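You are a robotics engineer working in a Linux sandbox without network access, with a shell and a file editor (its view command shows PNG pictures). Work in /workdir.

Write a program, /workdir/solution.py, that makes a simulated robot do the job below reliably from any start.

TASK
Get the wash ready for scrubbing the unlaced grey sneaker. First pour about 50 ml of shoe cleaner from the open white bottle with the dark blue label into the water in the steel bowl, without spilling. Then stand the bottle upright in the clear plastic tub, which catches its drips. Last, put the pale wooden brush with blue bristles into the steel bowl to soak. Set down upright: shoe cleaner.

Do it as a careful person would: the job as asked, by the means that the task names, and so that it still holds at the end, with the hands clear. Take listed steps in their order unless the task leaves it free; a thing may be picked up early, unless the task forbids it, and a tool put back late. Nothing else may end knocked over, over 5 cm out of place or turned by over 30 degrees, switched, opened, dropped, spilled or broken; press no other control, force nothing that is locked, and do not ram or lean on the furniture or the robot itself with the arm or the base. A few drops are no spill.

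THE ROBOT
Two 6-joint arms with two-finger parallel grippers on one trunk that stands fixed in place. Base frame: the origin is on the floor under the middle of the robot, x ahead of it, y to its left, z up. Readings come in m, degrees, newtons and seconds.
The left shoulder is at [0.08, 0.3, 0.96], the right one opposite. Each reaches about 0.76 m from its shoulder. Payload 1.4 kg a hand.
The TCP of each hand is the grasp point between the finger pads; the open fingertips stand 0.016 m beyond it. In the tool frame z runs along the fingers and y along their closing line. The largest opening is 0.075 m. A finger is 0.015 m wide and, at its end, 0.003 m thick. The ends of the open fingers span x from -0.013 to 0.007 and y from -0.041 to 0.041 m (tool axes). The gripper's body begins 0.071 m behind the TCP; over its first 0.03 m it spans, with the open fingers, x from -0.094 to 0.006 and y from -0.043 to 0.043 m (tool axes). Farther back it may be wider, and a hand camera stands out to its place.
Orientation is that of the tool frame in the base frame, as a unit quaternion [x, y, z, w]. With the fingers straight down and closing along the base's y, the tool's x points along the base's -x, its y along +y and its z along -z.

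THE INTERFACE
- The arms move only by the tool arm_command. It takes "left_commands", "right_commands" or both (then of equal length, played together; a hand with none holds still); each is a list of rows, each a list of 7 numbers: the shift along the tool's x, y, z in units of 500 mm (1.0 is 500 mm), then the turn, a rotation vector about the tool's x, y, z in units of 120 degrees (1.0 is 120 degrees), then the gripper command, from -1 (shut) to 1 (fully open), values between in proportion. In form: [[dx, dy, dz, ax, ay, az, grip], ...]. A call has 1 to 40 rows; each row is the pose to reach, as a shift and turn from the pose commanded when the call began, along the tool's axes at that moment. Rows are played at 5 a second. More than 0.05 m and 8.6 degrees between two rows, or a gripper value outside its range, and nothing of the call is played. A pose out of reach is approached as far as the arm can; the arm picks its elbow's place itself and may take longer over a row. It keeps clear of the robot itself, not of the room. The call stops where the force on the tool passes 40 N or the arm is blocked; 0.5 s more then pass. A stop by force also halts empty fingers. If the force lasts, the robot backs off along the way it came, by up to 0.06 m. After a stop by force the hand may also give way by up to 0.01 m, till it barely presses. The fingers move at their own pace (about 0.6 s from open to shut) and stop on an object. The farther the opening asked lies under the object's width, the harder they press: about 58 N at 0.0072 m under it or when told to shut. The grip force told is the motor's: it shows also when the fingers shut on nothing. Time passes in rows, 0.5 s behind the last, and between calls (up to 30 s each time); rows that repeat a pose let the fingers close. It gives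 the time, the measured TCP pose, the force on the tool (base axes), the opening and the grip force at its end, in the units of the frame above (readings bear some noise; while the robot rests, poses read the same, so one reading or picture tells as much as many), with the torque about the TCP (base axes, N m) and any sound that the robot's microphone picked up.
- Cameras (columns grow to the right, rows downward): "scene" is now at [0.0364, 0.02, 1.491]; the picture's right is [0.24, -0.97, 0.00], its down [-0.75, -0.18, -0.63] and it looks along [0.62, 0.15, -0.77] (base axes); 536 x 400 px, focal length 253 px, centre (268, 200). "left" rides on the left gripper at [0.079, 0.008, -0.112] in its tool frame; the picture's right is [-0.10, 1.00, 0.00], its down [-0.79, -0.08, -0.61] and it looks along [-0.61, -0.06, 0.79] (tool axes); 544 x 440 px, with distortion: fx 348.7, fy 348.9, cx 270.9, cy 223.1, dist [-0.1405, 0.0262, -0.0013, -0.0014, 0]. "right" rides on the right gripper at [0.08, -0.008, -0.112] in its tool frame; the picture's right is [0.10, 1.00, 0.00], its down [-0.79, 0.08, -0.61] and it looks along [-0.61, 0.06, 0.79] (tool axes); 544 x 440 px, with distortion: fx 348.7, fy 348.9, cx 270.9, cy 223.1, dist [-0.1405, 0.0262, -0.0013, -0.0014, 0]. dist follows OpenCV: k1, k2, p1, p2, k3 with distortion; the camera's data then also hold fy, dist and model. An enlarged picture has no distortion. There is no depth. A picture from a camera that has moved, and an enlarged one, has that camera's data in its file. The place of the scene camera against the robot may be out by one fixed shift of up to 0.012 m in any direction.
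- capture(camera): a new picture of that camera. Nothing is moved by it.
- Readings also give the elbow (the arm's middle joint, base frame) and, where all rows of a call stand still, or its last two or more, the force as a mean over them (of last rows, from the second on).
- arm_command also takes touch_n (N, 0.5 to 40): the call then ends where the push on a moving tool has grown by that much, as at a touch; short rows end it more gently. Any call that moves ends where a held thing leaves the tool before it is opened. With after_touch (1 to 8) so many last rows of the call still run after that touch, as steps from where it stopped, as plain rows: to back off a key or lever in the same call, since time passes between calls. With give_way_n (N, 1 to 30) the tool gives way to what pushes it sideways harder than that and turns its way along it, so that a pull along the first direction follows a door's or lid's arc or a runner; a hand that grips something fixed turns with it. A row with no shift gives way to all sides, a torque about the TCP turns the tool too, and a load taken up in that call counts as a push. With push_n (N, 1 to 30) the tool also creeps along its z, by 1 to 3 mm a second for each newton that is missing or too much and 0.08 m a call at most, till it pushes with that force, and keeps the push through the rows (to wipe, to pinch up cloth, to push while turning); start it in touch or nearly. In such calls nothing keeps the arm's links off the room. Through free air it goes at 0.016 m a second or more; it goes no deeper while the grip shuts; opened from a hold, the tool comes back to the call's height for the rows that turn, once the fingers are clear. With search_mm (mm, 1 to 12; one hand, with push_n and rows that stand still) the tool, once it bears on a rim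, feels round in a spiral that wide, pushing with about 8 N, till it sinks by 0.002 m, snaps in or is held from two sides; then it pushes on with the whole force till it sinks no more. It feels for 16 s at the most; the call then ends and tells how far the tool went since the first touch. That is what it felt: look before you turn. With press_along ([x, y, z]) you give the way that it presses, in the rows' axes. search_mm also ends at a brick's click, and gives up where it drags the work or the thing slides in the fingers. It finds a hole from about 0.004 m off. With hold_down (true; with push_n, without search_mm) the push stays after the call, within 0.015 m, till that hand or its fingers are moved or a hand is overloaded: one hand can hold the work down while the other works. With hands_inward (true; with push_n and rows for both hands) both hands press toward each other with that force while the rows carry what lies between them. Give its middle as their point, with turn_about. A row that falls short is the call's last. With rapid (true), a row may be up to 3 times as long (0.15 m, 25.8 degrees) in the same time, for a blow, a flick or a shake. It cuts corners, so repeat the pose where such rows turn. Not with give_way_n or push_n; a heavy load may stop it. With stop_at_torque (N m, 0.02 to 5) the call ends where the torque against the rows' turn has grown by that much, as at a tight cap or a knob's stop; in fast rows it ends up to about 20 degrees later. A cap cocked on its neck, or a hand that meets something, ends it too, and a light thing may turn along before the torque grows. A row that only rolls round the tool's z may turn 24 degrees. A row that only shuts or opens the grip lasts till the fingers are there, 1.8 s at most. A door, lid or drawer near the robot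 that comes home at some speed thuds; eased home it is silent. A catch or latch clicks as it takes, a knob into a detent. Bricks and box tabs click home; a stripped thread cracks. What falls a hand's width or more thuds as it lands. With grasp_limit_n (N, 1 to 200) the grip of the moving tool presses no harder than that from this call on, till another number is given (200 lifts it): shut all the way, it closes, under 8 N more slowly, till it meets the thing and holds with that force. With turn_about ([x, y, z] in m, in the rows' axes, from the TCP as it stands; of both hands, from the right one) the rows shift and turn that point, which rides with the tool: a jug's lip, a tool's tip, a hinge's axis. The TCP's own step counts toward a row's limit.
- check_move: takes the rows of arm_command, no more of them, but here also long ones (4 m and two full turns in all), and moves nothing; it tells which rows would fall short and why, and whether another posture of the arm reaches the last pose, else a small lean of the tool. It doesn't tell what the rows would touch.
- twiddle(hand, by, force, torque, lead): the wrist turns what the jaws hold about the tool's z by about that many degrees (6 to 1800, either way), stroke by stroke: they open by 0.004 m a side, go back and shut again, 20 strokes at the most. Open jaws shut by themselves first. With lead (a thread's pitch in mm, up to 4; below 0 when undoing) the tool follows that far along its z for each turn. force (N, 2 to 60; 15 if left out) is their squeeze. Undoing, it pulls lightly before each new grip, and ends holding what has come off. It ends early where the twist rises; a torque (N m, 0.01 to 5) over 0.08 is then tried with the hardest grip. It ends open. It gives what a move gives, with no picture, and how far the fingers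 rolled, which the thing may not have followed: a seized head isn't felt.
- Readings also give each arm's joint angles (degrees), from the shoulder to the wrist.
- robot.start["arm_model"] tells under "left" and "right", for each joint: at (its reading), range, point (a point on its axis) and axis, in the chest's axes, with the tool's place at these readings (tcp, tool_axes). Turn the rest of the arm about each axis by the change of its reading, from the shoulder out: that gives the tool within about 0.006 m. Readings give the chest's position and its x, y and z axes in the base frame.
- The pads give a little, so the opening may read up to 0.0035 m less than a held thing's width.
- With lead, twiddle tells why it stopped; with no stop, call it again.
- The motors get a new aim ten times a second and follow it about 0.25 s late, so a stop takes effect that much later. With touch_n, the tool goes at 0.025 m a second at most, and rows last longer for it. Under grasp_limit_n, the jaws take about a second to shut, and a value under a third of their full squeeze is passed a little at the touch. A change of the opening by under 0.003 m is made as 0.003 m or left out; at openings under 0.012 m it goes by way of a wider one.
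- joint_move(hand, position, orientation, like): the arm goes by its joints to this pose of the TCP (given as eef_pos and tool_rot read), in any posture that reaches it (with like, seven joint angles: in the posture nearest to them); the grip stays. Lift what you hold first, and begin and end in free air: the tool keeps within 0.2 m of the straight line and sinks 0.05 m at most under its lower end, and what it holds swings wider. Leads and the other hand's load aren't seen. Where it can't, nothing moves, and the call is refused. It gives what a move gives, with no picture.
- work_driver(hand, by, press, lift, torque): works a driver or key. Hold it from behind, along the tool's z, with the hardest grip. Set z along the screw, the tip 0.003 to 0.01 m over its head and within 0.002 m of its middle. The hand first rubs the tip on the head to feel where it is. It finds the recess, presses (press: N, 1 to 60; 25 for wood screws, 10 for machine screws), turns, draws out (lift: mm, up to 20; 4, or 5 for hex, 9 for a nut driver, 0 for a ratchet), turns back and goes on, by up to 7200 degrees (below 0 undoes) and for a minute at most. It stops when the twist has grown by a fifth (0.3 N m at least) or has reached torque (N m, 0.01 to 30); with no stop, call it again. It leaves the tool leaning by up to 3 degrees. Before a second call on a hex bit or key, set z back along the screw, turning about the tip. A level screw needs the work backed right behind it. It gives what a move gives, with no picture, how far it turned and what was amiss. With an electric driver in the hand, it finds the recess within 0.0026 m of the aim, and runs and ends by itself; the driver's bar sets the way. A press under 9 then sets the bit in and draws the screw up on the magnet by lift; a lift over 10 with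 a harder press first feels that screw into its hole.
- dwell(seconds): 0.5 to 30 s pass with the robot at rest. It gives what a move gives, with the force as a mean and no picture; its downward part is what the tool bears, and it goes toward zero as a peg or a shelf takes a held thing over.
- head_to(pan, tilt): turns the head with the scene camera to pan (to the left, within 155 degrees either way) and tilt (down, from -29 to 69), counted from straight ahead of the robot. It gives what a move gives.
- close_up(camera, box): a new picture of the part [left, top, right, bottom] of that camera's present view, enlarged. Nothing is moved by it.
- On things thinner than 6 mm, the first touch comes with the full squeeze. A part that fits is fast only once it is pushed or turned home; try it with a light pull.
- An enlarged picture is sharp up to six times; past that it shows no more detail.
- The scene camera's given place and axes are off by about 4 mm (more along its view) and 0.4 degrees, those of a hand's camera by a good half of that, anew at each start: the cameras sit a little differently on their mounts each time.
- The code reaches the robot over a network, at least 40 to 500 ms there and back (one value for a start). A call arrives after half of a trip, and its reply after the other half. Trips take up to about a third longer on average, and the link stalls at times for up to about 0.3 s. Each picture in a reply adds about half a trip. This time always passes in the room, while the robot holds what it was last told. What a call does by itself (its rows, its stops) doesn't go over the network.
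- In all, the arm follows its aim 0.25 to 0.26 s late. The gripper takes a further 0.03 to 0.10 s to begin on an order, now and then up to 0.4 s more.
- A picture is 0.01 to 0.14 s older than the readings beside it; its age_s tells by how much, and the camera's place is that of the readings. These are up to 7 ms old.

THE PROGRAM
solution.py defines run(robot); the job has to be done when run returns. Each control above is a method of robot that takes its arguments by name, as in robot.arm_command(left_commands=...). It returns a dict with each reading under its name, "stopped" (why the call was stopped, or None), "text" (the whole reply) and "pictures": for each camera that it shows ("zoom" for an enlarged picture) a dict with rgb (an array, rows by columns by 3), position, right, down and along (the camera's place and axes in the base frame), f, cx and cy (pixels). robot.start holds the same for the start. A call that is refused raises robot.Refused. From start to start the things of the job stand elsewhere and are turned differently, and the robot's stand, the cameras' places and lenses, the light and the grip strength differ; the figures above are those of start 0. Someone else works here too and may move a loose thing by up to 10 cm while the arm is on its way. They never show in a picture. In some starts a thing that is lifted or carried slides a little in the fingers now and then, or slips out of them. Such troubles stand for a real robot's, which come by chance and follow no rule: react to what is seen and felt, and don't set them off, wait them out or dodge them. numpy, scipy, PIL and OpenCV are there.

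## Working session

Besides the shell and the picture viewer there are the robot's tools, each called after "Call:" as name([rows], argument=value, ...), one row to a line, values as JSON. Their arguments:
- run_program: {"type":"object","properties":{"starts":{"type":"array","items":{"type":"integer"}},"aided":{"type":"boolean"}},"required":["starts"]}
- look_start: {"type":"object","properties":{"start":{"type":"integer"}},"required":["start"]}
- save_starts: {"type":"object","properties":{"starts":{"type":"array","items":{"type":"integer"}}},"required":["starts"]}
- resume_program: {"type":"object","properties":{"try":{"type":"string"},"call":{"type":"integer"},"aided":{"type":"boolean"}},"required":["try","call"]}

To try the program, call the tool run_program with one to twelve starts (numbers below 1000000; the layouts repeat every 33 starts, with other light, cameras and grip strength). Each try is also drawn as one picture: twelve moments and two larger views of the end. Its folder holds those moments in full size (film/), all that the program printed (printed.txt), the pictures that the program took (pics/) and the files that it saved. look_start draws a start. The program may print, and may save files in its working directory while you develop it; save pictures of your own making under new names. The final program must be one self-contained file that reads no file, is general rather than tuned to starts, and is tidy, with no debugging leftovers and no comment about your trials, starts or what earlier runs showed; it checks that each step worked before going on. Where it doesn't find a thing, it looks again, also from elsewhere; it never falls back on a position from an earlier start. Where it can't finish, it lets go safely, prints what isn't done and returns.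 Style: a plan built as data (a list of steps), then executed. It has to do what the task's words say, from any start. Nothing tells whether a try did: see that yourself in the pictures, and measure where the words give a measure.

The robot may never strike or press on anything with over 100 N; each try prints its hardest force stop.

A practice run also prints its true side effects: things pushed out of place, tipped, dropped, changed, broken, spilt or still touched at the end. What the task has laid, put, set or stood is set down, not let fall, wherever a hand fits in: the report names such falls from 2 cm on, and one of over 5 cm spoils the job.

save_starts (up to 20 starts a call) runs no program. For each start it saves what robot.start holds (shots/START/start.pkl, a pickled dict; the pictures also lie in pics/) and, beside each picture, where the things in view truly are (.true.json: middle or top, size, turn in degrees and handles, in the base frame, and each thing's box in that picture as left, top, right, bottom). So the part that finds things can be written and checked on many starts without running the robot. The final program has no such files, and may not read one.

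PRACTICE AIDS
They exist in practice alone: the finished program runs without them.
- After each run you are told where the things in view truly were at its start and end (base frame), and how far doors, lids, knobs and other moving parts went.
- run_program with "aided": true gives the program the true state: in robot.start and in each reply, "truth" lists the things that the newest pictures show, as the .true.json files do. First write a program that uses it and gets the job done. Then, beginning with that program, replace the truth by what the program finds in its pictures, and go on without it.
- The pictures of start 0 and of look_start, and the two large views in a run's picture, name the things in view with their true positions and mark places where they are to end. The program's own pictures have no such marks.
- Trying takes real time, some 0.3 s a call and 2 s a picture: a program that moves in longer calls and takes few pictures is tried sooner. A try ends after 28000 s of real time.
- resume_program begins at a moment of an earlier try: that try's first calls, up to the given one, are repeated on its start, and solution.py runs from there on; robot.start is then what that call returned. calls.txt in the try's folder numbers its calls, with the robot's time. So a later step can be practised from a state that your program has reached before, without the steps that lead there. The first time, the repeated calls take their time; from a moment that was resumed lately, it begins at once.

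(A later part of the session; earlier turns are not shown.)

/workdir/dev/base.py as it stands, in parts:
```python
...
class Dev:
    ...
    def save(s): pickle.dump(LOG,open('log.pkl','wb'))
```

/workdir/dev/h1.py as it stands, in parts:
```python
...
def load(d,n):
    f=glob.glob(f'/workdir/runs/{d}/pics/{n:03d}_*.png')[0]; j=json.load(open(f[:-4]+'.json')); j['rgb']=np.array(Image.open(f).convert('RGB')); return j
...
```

View /workdir/pics/b.png

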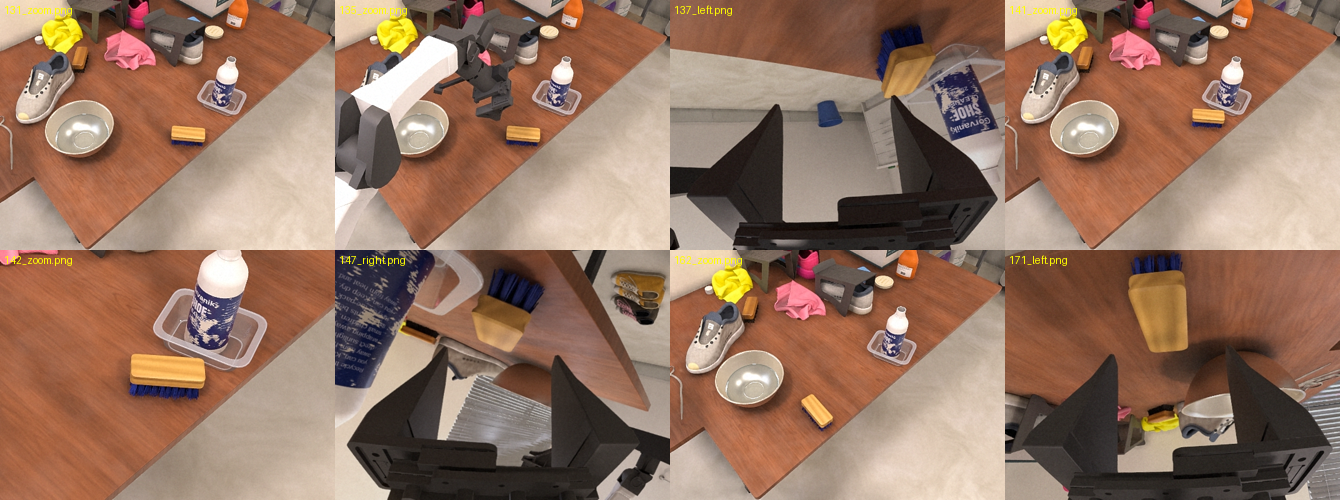

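View /workdir/pics/a.png

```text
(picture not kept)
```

```bash
cd /workdir && ls runs/055_start3104/pics | grep png | tail -n 32 | tr '\n' ' '; echo; ls runs/055_start3108/pics | grep png | tail -n 26 | tr '\n' ' '
python - <<'EOF'
import glob
from PIL import Image, ImageDraw
def mt(d,lo,hi,out):
    fs=[f for f in sorted(glob.glob(f'/workdir/runs/{d}/pics/*.png')) if lo<=int(f.split('/')[-1][:3])<=hi][:12]
    W=Image.new('RGB',(335*4,250*((len(fs)+3)//4)))
    for j,f in enumerate(fs):
        im=Image.open(f).convert('RGB').resize((335,250)); ImageDraw.Draw(im).text((4,4),f.split('/')[-1],fill=(255,255,0)); W.paste(im,(j%4*335,j//4*250))
    W.save(out)
mt('055_start3104',157,184,'/workdir/pics/b.png'); mt('055_start3108',136,168,'/workdir/pics/a.png')
EOF
```

```text
137_zoom.png 141_right.png 142_zoom.png 144_zoom.png 145_right.png 146_zoom.png 155_zoom.png 156_zoom.png 158_zoom.png 159_zoom.png 160_zoom.png 161_zoom.png 163_left.png 166_left.png 172_zoom.png 173_zoom.png 175_zoom.png 176_zoom.png 177_zoom.png 178_zoom.png 180_right.png 184_right.png 188_right.png 189_zoom.png 192_zoom.png 193_right.png 194_zoom.png 199_zoom.png 200_zoom.png 202_zoom.png 203_zoom.png 204_zoom.png 
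117_zoom.png 121_right.png 122_zoom.png 124_zoom.png 125_right.png 126_zoom.png 135_zoom.png 136_zoom.png 139_zoom.png 141_left.png 147_left.png 154_zoom.png 155_zoom.png 158_zoom.png 160_left.png 163_left.png 168_left.png 169_zoom.png 171_zoom.png 172_left.png 173_zoom.png 180_zoom.png 181_zoom.png 182_zoom.png 183_zoom.png 184_zoom.png 
```

View /workdir/pics/b.png

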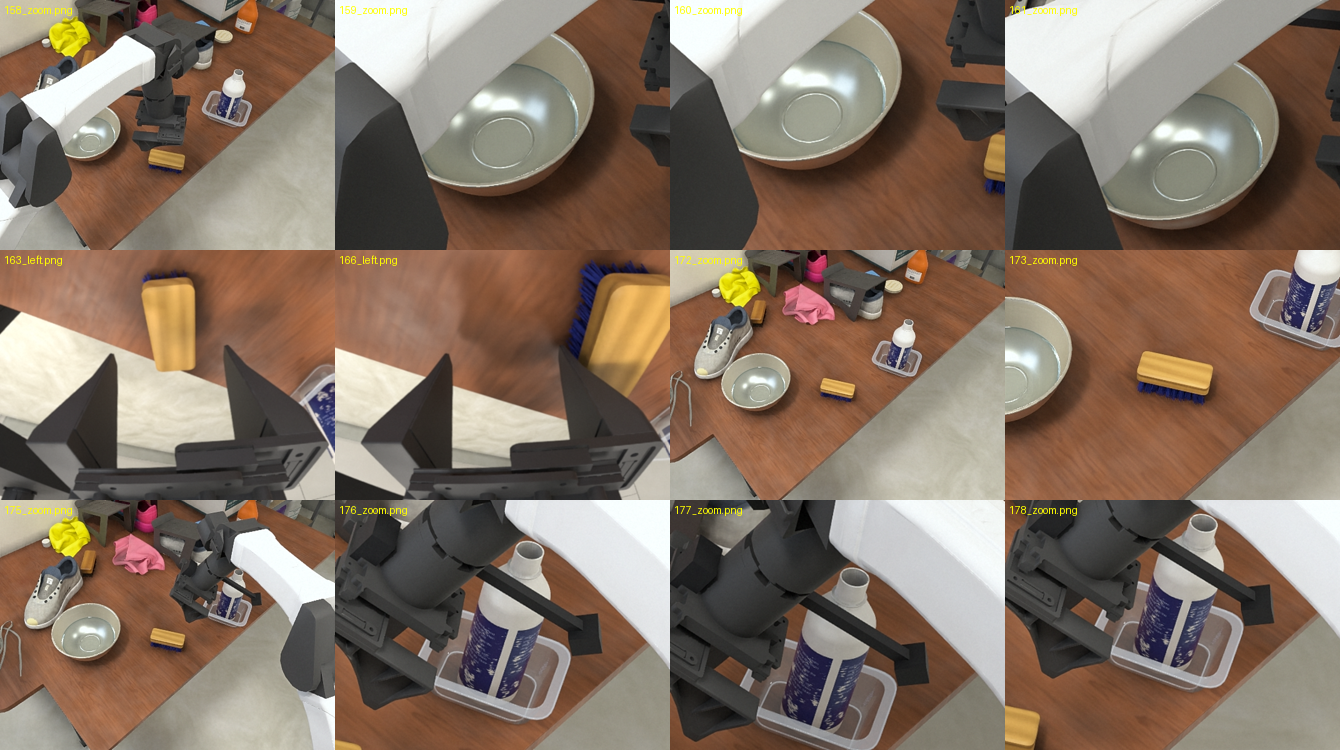

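View /workdir/pics/a.png

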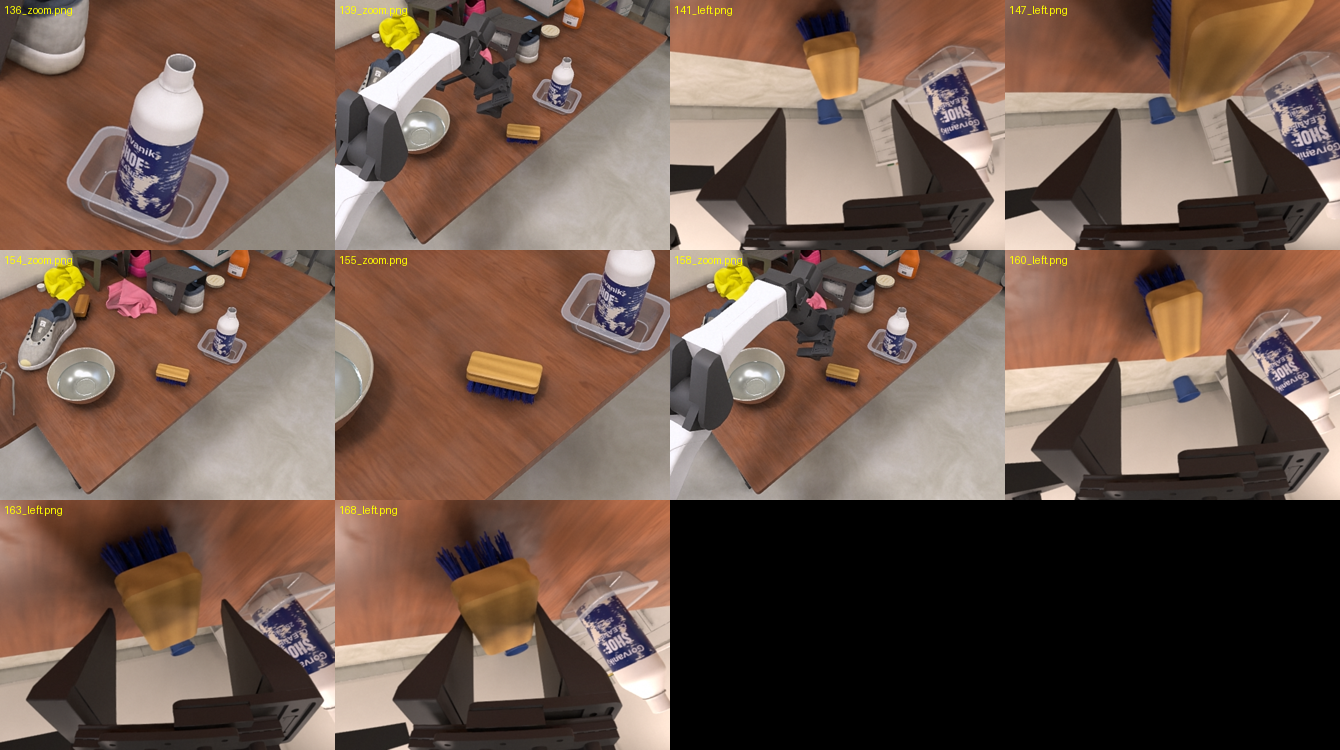

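Call:
run_program(starts=[3112,3113,3114,3115,3116,3117,3118,3119,3120,3121,3122,3123])

```text
start 3112: the program ran to its end; ended at 334 s after 141 calls; force stops 0; side effects: none; picture: runs/056_start3112/film.png
truly, at the start (base frame, m): shoe cleaner bottle middle [0.651, 0.052, 0.844], turned 40.0 degrees; steel bowl middle [0.508, 0.19, 0.793], turned 22.0 degrees; plastic tub middle [0.675, -0.097, 0.77], turned 31.0 degrees; wooden block brush middle [0.439, 0.004, 0.772], turned 166.0 degrees; shoelace middle [0.501, 0.479, 0.752]; unlaced sneaker middle [0.684, 0.35, 0.814], turned 157.0 degrees
truly, at the end (base frame, m): shoe cleaner bottle middle [0.678, -0.103, 0.848], turned 24.0 degrees; steel bowl middle [0.508, 0.19, 0.793], turned 22.0 degrees; plastic tub middle [0.675, -0.097, 0.77], turned 31.0 degrees; wooden block brush middle [0.511, 0.194, 0.801], turned 166.0 degrees; shoelace middle [0.501, 0.479, 0.752]; unlaced sneaker middle [0.684, 0.35, 0.814], turned 157.0 degrees
Done: about 51 ml poured, the bottle is in the tub, the brush is in the bowl.

start 3113: the program ran to its end; ended at 266 s after 140 calls; force stops 0; side effects: none; picture: runs/056_start3113/film.png
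truly, at the start (base frame, m): shoe cleaner bottle middle [0.7, 0.001, 0.844], turned -19.0 degrees; steel bowl middle [0.47, 0.164, 0.793], turned 138.0 degrees; plastic tub middle [0.686, -0.187, 0.77], turned -127.0 degrees; wooden block brush middle [0.456, -0.054, 0.772], turned 122.0 degrees; shoelace middle [0.465, 0.443, 0.752]; unlaced sneaker middle [0.648, 0.314, 0.814], turned 157.0 degrees
truly, at the end (base frame, m): shoe cleaner bottle middle [0.687, -0.185, 0.848], turned -34.0 degrees; steel bowl middle [0.47, 0.164, 0.793], turned 138.0 degrees; plastic tub middle [0.686, -0.187, 0.77], turned -127.0 degrees; wooden block brush middle [0.47, 0.169, 0.801], turned 163.0 degrees; shoelace middle [0.465, 0.443, 0.752]; unlaced sneaker middle [0.648, 0.314, 0.814], turned 157.0 degrees
Done: about 50 ml poured, the bottle is in the tub, the brush is in the bowl.

start 3114: the program ran to its end; ended at 340 s after 153 calls; force stops 0; side effects: none; picture: runs/056_start3114/film.png
truly, at the start (base frame, m): shoe cleaner bottle middle [0.805, -0.109, 0.844], turned 140.0 degrees; steel bowl middle [0.524, 0.115, 0.793], turned 62.0 degrees; plastic tub middle [0.73, -0.22, 0.77], turned -49.0 degrees; wooden block brush middle [0.471, -0.144, 0.772], turned 31.0 degrees; shoelace middle [0.501, 0.408, 0.752]; unlaced sneaker middle [0.684, 0.279, 0.814], turned 157.0 degrees
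truly, at the end (base frame, m): shoe cleaner bottle middle [0.724, -0.217, 0.848], turned 142.0 degrees; steel bowl middle [0.524, 0.115, 0.793], turned 62.0 degrees; plastic tub middle [0.73, -0.22, 0.77], turned -49.0 degrees; wooden block brush middle [0.531, 0.114, 0.801], turned 41.0 degrees; shoelace middle [0.501, 0.408, 0.752]; unlaced sneaker middle [0.684, 0.279, 0.814], turned 157.0 degrees
Done: about 51 ml poured, the bottle is in the tub, the brush is in the bowl.

start 3115: the program ran to its end; ended at 317 s after 167 calls; force stops 0; side effects: none; picture: runs/056_start3115/film.png
truly, at the start (base frame, m): shoe cleaner bottle middle [0.734, 0.181, 0.844], turned -177.0 degrees; steel bowl middle [0.476, 0.221, 0.793], turned -52.0 degrees; plastic tub middle [0.678, 0.008, 0.77], turned -80.0 degrees; wooden block brush middle [0.497, -0.118, 0.772], turned -58.0 degrees; shoelace middle [0.465, 0.514, 0.752]; unlaced sneaker middle [0.648, 0.385, 0.814], turned 157.0 degrees; horsehair brush middle [0.826, 0.303, 0.771], turned 1.0 degrees
truly, at the end (base frame, m): shoe cleaner bottle middle [0.676, 0.007, 0.848], turned 165.0 degrees; steel bowl middle [0.476, 0.221, 0.793], turned -52.0 degrees; plastic tub middle [0.678, 0.008, 0.77], turned -80.0 degrees; wooden block brush middle [0.478, 0.219, 0.801], turned -11.0 degrees; shoelace middle [0.465, 0.514, 0.752]; unlaced sneaker middle [0.648, 0.385, 0.814], turned 157.0 degrees
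Done: about 50 ml poured, the bottle is in the tub, the brush is in the bowl.

start 3116: the program ran to its end; ended at 422 s after 189 calls; force stops 0; side effects: none; picture: runs/056_start3116/film.png
truly, at the start (base frame, m): shoe cleaner bottle middle [0.75, 0.127, 0.844], turned -145.0 degrees; steel bowl middle [0.535, 0.208, 0.793], turned -43.0 degrees; plastic tub middle [0.67, -0.069, 0.77], turned -119.0 degrees; wooden block brush middle [0.447, -0.001, 0.772], turned -14.0 degrees; shoelace middle [0.501, 0.479, 0.752]; unlaced sneaker middle [0.684, 0.35, 0.814], turned 157.0 degrees
truly, at the end (base frame, m): shoe cleaner bottle middle [0.671, -0.068, 0.848], turned -175.0 degrees; steel bowl middle [0.535, 0.208, 0.793], turned -43.0 degrees; plastic tub middle [0.67, -0.069, 0.77], turned -119.0 degrees; wooden block brush middle [0.536, 0.205, 0.801], turned -13.0 degrees; shoelace middle [0.501, 0.479, 0.752]; unlaced sneaker middle [0.684, 0.35, 0.814], turned 157.0 degrees
Trouble while trying to take the brush: the fingers have missed the brush.
Done: about 52 ml poured, the bottle is in the tub, the brush is in the bowl.

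start 3117: the program ran to its end; ended at 330 s after 164 calls; force stops 0; side effects: none; picture: runs/056_start3117/film.png
truly, at the start (base frame, m): shoe cleaner bottle middle [0.717, 0.105, 0.844], turned -113.0 degrees; steel bowl middle [0.533, 0.184, 0.793], turned 146.0 degrees; plastic tub middle [0.688, -0.054, 0.77], turned 124.0 degrees; wooden block brush middle [0.489, -0.028, 0.772], turned -49.0 degrees; shoelace middle [0.501, 0.479, 0.752]; unlaced sneaker middle [0.684, 0.35, 0.814], turned 157.0 degrees
truly, at the end (base frame, m): shoe cleaner bottle middle [0.687, -0.056, 0.848], turned -144.0 degrees; steel bowl middle [0.533, 0.184, 0.793], turned 146.0 degrees; plastic tub middle [0.688, -0.054, 0.77], turned 124.0 degrees; wooden block brush middle [0.534, 0.181, 0.801], turned -14.0 degrees; shoelace middle [0.501, 0.479, 0.752]; unlaced sneaker middle [0.684, 0.35, 0.814], turned 157.0 degrees
Trouble while trying to take the bottle: the right arm was stopped: stopped in row 6 (right hand): the held thing left the tool; the commanded pose is now the measured one.
Done: about 49 ml poured, the bottle is in the tub, the brush is in the bowl.

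start 3118: the program ran to its end; ended at 247 s after 130 calls; force stops 0; side effects: none; picture: runs/056_start3118/film.png
truly, at the start (base frame, m): shoe cleaner bottle middle [0.65, 0.097, 0.844], turned 126.0 degrees; steel bowl middle [0.474, 0.148, 0.793], turned -45.0 degrees; plastic tub middle [0.524, -0.153, 0.77], turned -118.0 degrees; wooden block brush middle [0.346, -0.004, 0.772], turned 179.0 degrees; shoelace middle [0.43, 0.479, 0.752]; unlaced sneaker middle [0.613, 0.35, 0.814], turned 157.0 degrees; horsehair brush middle [0.791, 0.267, 0.771], turned 1.0 degrees
truly, at the end (base frame, m): shoe cleaner bottle middle [0.528, -0.153, 0.848], turned 74.0 degrees; steel bowl middle [0.474, 0.148, 0.793], turned -45.0 degrees; plastic tub middle [0.524, -0.153, 0.77], turned -118.0 degrees; wooden block brush middle [0.477, 0.152, 0.801], turned 159.0 degrees; shoelace middle [0.43, 0.479, 0.752]; unlaced sneaker middle [0.613, 0.35, 0.814], turned 157.0 degrees
Done: about 49 ml poured, the bottle is in the tub, the brush is in the bowl.

start 3119: the program ran to its end; ended at 294 s after 127 calls; force stops 0; side effects: none; picture: runs/056_start3119/film.png
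truly, at the start (base frame, m): shoe cleaner bottle middle [0.678, 0.122, 0.844], turned -81.0 degrees; steel bowl middle [0.499, 0.201, 0.793], turned 63.0 degrees; plastic tub middle [0.662, -0.25, 0.77], turned 154.0 degrees; wooden block brush middle [0.424, -0.035, 0.772], turned -75.0 degrees; shoelace middle [0.501, 0.479, 0.752]; unlaced sneaker middle [0.684, 0.35, 0.814], turned 157.0 degrees
truly, at the end (base frame, m): shoe cleaner bottle middle [0.664, -0.251, 0.848], turned -101.0 degrees; steel bowl middle [0.499, 0.201, 0.793], turned 63.0 degrees; plastic tub middle [0.662, -0.25, 0.77], turned 154.0 degrees; wooden block brush middle [0.501, 0.199, 0.801], turned -14.0 degrees; shoelace middle [0.501, 0.479, 0.752]; unlaced sneaker middle [0.684, 0.35, 0.814], turned 157.0 degrees
Done: about 49 ml poured, the bottle is in the tub, the brush is in the bowl.

start 3120: the program ran to its end; ended at 258 s after 135 calls; force stops 0; side effects: none; picture: runs/056_start3120/film.png
truly, at the start (base frame, m): shoe cleaner bottle middle [0.645, 0.105, 0.844], turned -5.0 degrees; steel bowl middle [0.509, 0.184, 0.793], turned -45.0 degrees; plastic tub middle [0.694, -0.134, 0.77], turned 153.0 degrees; wooden block brush middle [0.587, 0.033, 0.772], turned -30.0 degrees; shoelace middle [0.465, 0.514, 0.752]; unlaced sneaker middle [0.648, 0.385, 0.814], turned 157.0 degrees; horsehair brush middle [0.826, 0.303, 0.771], turned 1.0 degrees
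truly, at the end (base frame, m): shoe cleaner bottle middle [0.705, -0.132, 0.848], turned -35.0 degrees; steel bowl middle [0.509, 0.184, 0.793], turned -45.0 degrees; plastic tub middle [0.694, -0.134, 0.77], turned 153.0 degrees; wooden block brush middle [0.516, 0.181, 0.801], turned -4.0 degrees; shoelace middle [0.465, 0.514, 0.752]; unlaced sneaker middle [0.648, 0.385, 0.814], turned 157.0 degrees
truly, parts that move: small spray bottle trigger turns from 0 (shut) to 20 (open) degrees: -0 at the start, -0 to -0 on the way, -0 at the end
Done: about 50 ml poured, the bottle is in the tub, the brush is in the bowl.

start 3121: the program ran to its end; ended at 355 s after 150 calls; force stops 0; side effects: none; picture: runs/056_start3121/film.png
truly, at the start (base frame, m): shoe cleaner bottle middle [0.674, 0.04, 0.844], turned 100.0 degrees; steel bowl middle [0.544, 0.148, 0.793], turned -45.0 degrees; plastic tub middle [0.636, -0.214, 0.77], turned 107.0 degrees; wooden block brush middle [0.45, 0.0, 0.772], turned 30.0 degrees; shoelace middle [0.501, 0.479, 0.752]; unlaced sneaker middle [0.684, 0.35, 0.814], turned 157.0 degrees
truly, at the end (base frame, m): shoe cleaner bottle middle [0.638, -0.214, 0.848], turned 80.0 degrees; steel bowl middle [0.544, 0.148, 0.793], turned -45.0 degrees; plastic tub middle [0.636, -0.214, 0.77], turned 107.0 degrees; wooden block brush middle [0.547, 0.153, 0.801], turned 162.0 degrees; shoelace middle [0.501, 0.479, 0.752]; unlaced sneaker middle [0.684, 0.35, 0.814], turned 157.0 degrees
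Trouble while trying to take the brush: the brush is not where it was.
Done: about 50 ml poured, the bottle is in the tub, the brush is in the bowl.

start 3122: the program ran to its end; ended at 297 s after 138 calls; force stops 0; side effects: none; picture: runs/056_start3122/film.png
truly, at the start (base frame, m): shoe cleaner bottle middle [0.675, -0.013, 0.844], turned 22.0 degrees; steel bowl middle [0.498, 0.117, 0.793], turned -145.0 degrees; plastic tub middle [0.708, -0.241, 0.77], turned -131.0 degrees; wooden block brush middle [0.544, -0.1, 0.772], turned 2.0 degrees; shoelace middle [0.501, 0.408, 0.752]; unlaced sneaker middle [0.684, 0.279, 0.814], turned 157.0 degrees
truly, at the end (base frame, m): shoe cleaner bottle middle [0.71, -0.241, 0.848], turned 12.0 degrees; steel bowl middle [0.498, 0.117, 0.793], turned -145.0 degrees; plastic tub middle [0.708, -0.241, 0.77], turned -131.0 degrees; wooden block brush middle [0.503, 0.109, 0.801], turned -23.0 degrees; shoelace middle [0.501, 0.408, 0.752]; unlaced sneaker middle [0.684, 0.279, 0.814], turned 157.0 degrees
Done: about 49 ml poured, the bottle is in the tub, the brush is in the bowl.

start 3123: the program ran to its end; ended at 254 s after 141 calls; force stops 0; side effects: none; picture: runs/056_start3123/film.png
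truly, at the start (base frame, m): shoe cleaner bottle middle [0.689, -0.022, 0.844], turned -32.0 degrees; steel bowl middle [0.445, 0.206, 0.793], turned -130.0 degrees; plastic tub middle [0.6, -0.148, 0.77], turned -64.0 degrees; wooden block brush middle [0.354, -0.025, 0.772], turned 21.0 degrees; shoelace middle [0.43, 0.479, 0.752]; unlaced sneaker middle [0.613, 0.35, 0.814], turned 157.0 degrees; horsehair brush middle [0.791, 0.267, 0.771], turned 1.0 degrees
truly, at the end (base frame, m): shoe cleaner bottle middle [0.61, -0.148, 0.848], turned -40.0 degrees; steel bowl middle [0.445, 0.206, 0.793], turned -130.0 degrees; plastic tub middle [0.604, -0.147, 0.77], turned -65.0 degrees; wooden block brush middle [0.445, 0.203, 0.801], turned -16.0 degrees; shoelace middle [0.43, 0.479, 0.752]; unlaced sneaker middle [0.613, 0.35, 0.814], turned 157.0 degrees
Done: about 49 ml poured, the bottle is in the tub, the brush is in the bowl.
```

```bash
cd /workdir && cmp solution.py runs/056_start3123/solution.py && echo identical && grep -nE "open\(|pickle|truth|start [0-9]|TODO" solution.py; 
cat runs/05[02356]_start*/printed.txt | grep -o "about [0-9]* ml" | sort | uniq -c
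echo; grep -h Trouble runs/05[02356]_start*/printed.txt | sed 's/stopped in row [0-9]* //' | sort | uniq -c | sort -rn
echo; echo "tries with slips:"; grep -l "left the tool\|slipped" runs/05[02356]_start*/printed.txt; ls -d runs/05[02356]_start* | wc -l
python - <<'EOF'
from PIL import Image, ImageDraw
import glob
W=Image.new('RGB',(335*4,250*3))
for j,s in enumerate(range(3112,3124)):
    f=sorted(glob.glob(f'/workdir/runs/056_start{s}/pics/*_zoom.png'))
    import json
    wide=min(f[-6:],key=lambda p: json.load(open(p[:-3]+'json')).get('f',1e9))
    im=Image.open(wide).convert('RGB').resize((335,250)); ImageDraw.Draw(im).text((4,4),str(s),fill=(255,255,0)); W.paste(im,(j%4*335,j//4*250))
W.save('/workdir/pics/end.png')
EOF
```

```text
identical
1157:def in_the_open(arm, others, by):
1174:    start = in_the_open(arm, others, 0.0)
1497:        arm.move(in_the_open(arm, self.others(), 0.025), speed=0.06)
      1 about 47 ml
      3 about 48 ml
     19 about 49 ml
     25 about 50 ml
     11 about 51 ml
      1 about 52 ml

      9 Trouble while trying to take the brush: the brush is not where it was.
      2 Trouble while trying to take the brush: the fingers have missed the brush.
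      2 Trouble while trying to take the bottle: the right arm was stopped: (right hand): the held thing left the tool; the commanded pose is now the measured one.
      2 Trouble while trying to pour the cleaner into the bowl: the right arm was stopped: (right hand): the held thing left the tool; the commanded pose is now the measured one.
      2 Trouble while trying to carry the brush away from the table's edge: the left arm was stopped: (left hand): the held thing left the tool; the commanded pose is now the measured one.
      1 Trouble while trying to take the brush: the fingers do not get round the brush.
      1 Trouble while trying to put the brush into the bowl: the left arm was stopped: (left hand): the held thing left the tool; the commanded pose is now the measured one.
      1 Trouble while trying to put the brush into the bowl: the hand cannot reach the steel bowl with that grip.
      1 Trouble while trying to pour the cleaner into the bowl: the right arm was stopped: (right hand): the arm was blocked; the commanded pose is now the measured one.
      1 Trouble while trying to bring the bottle within reach: the left arm was stopped: (left hand): the held thing left the tool; the commanded pose is now the measured one.

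tries with slips:
runs/050_start2028/printed.txt
runs/052_start2034/printed.txt
runs/052_start2036/printed.txt
runs/052_start2037/printed.txt
runs/052_start2042/printed.txt
runs/055_start3104/printed.txt
runs/056_start3117/printed.txt
60
```

View /workdir/pics/end.png

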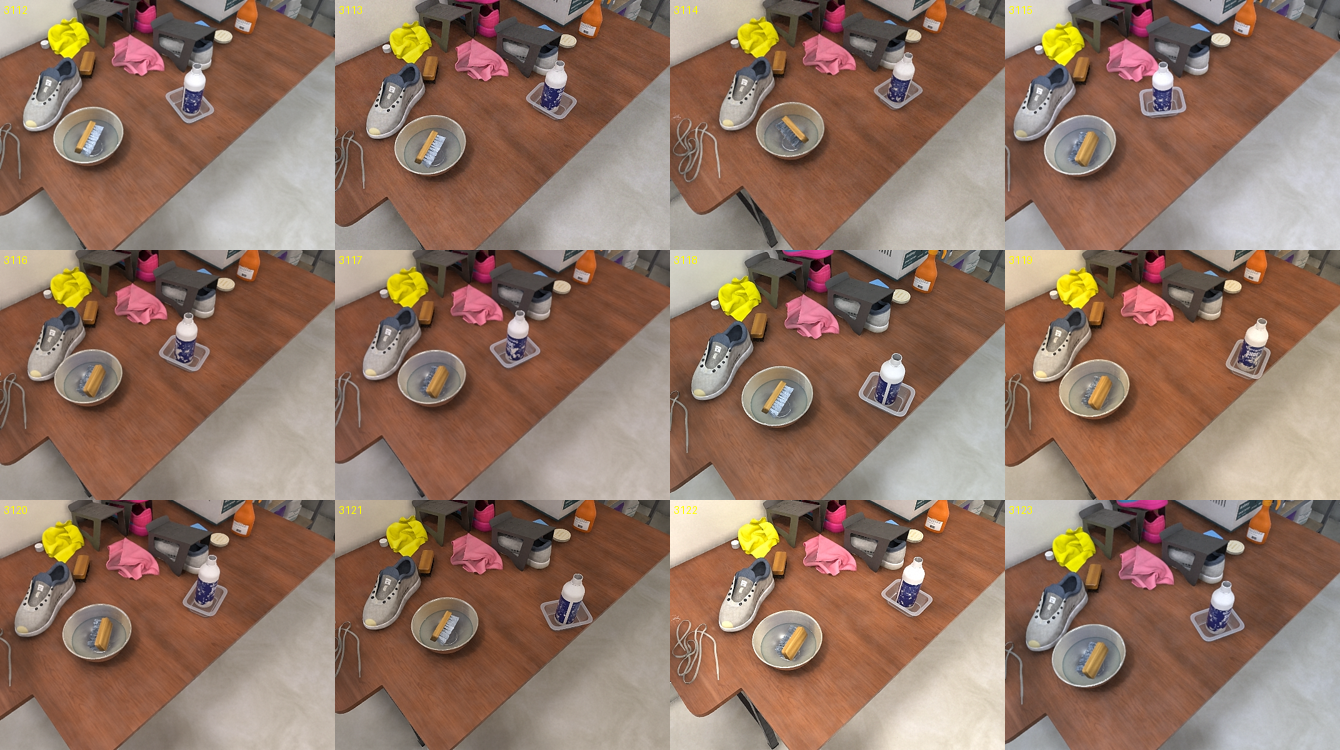

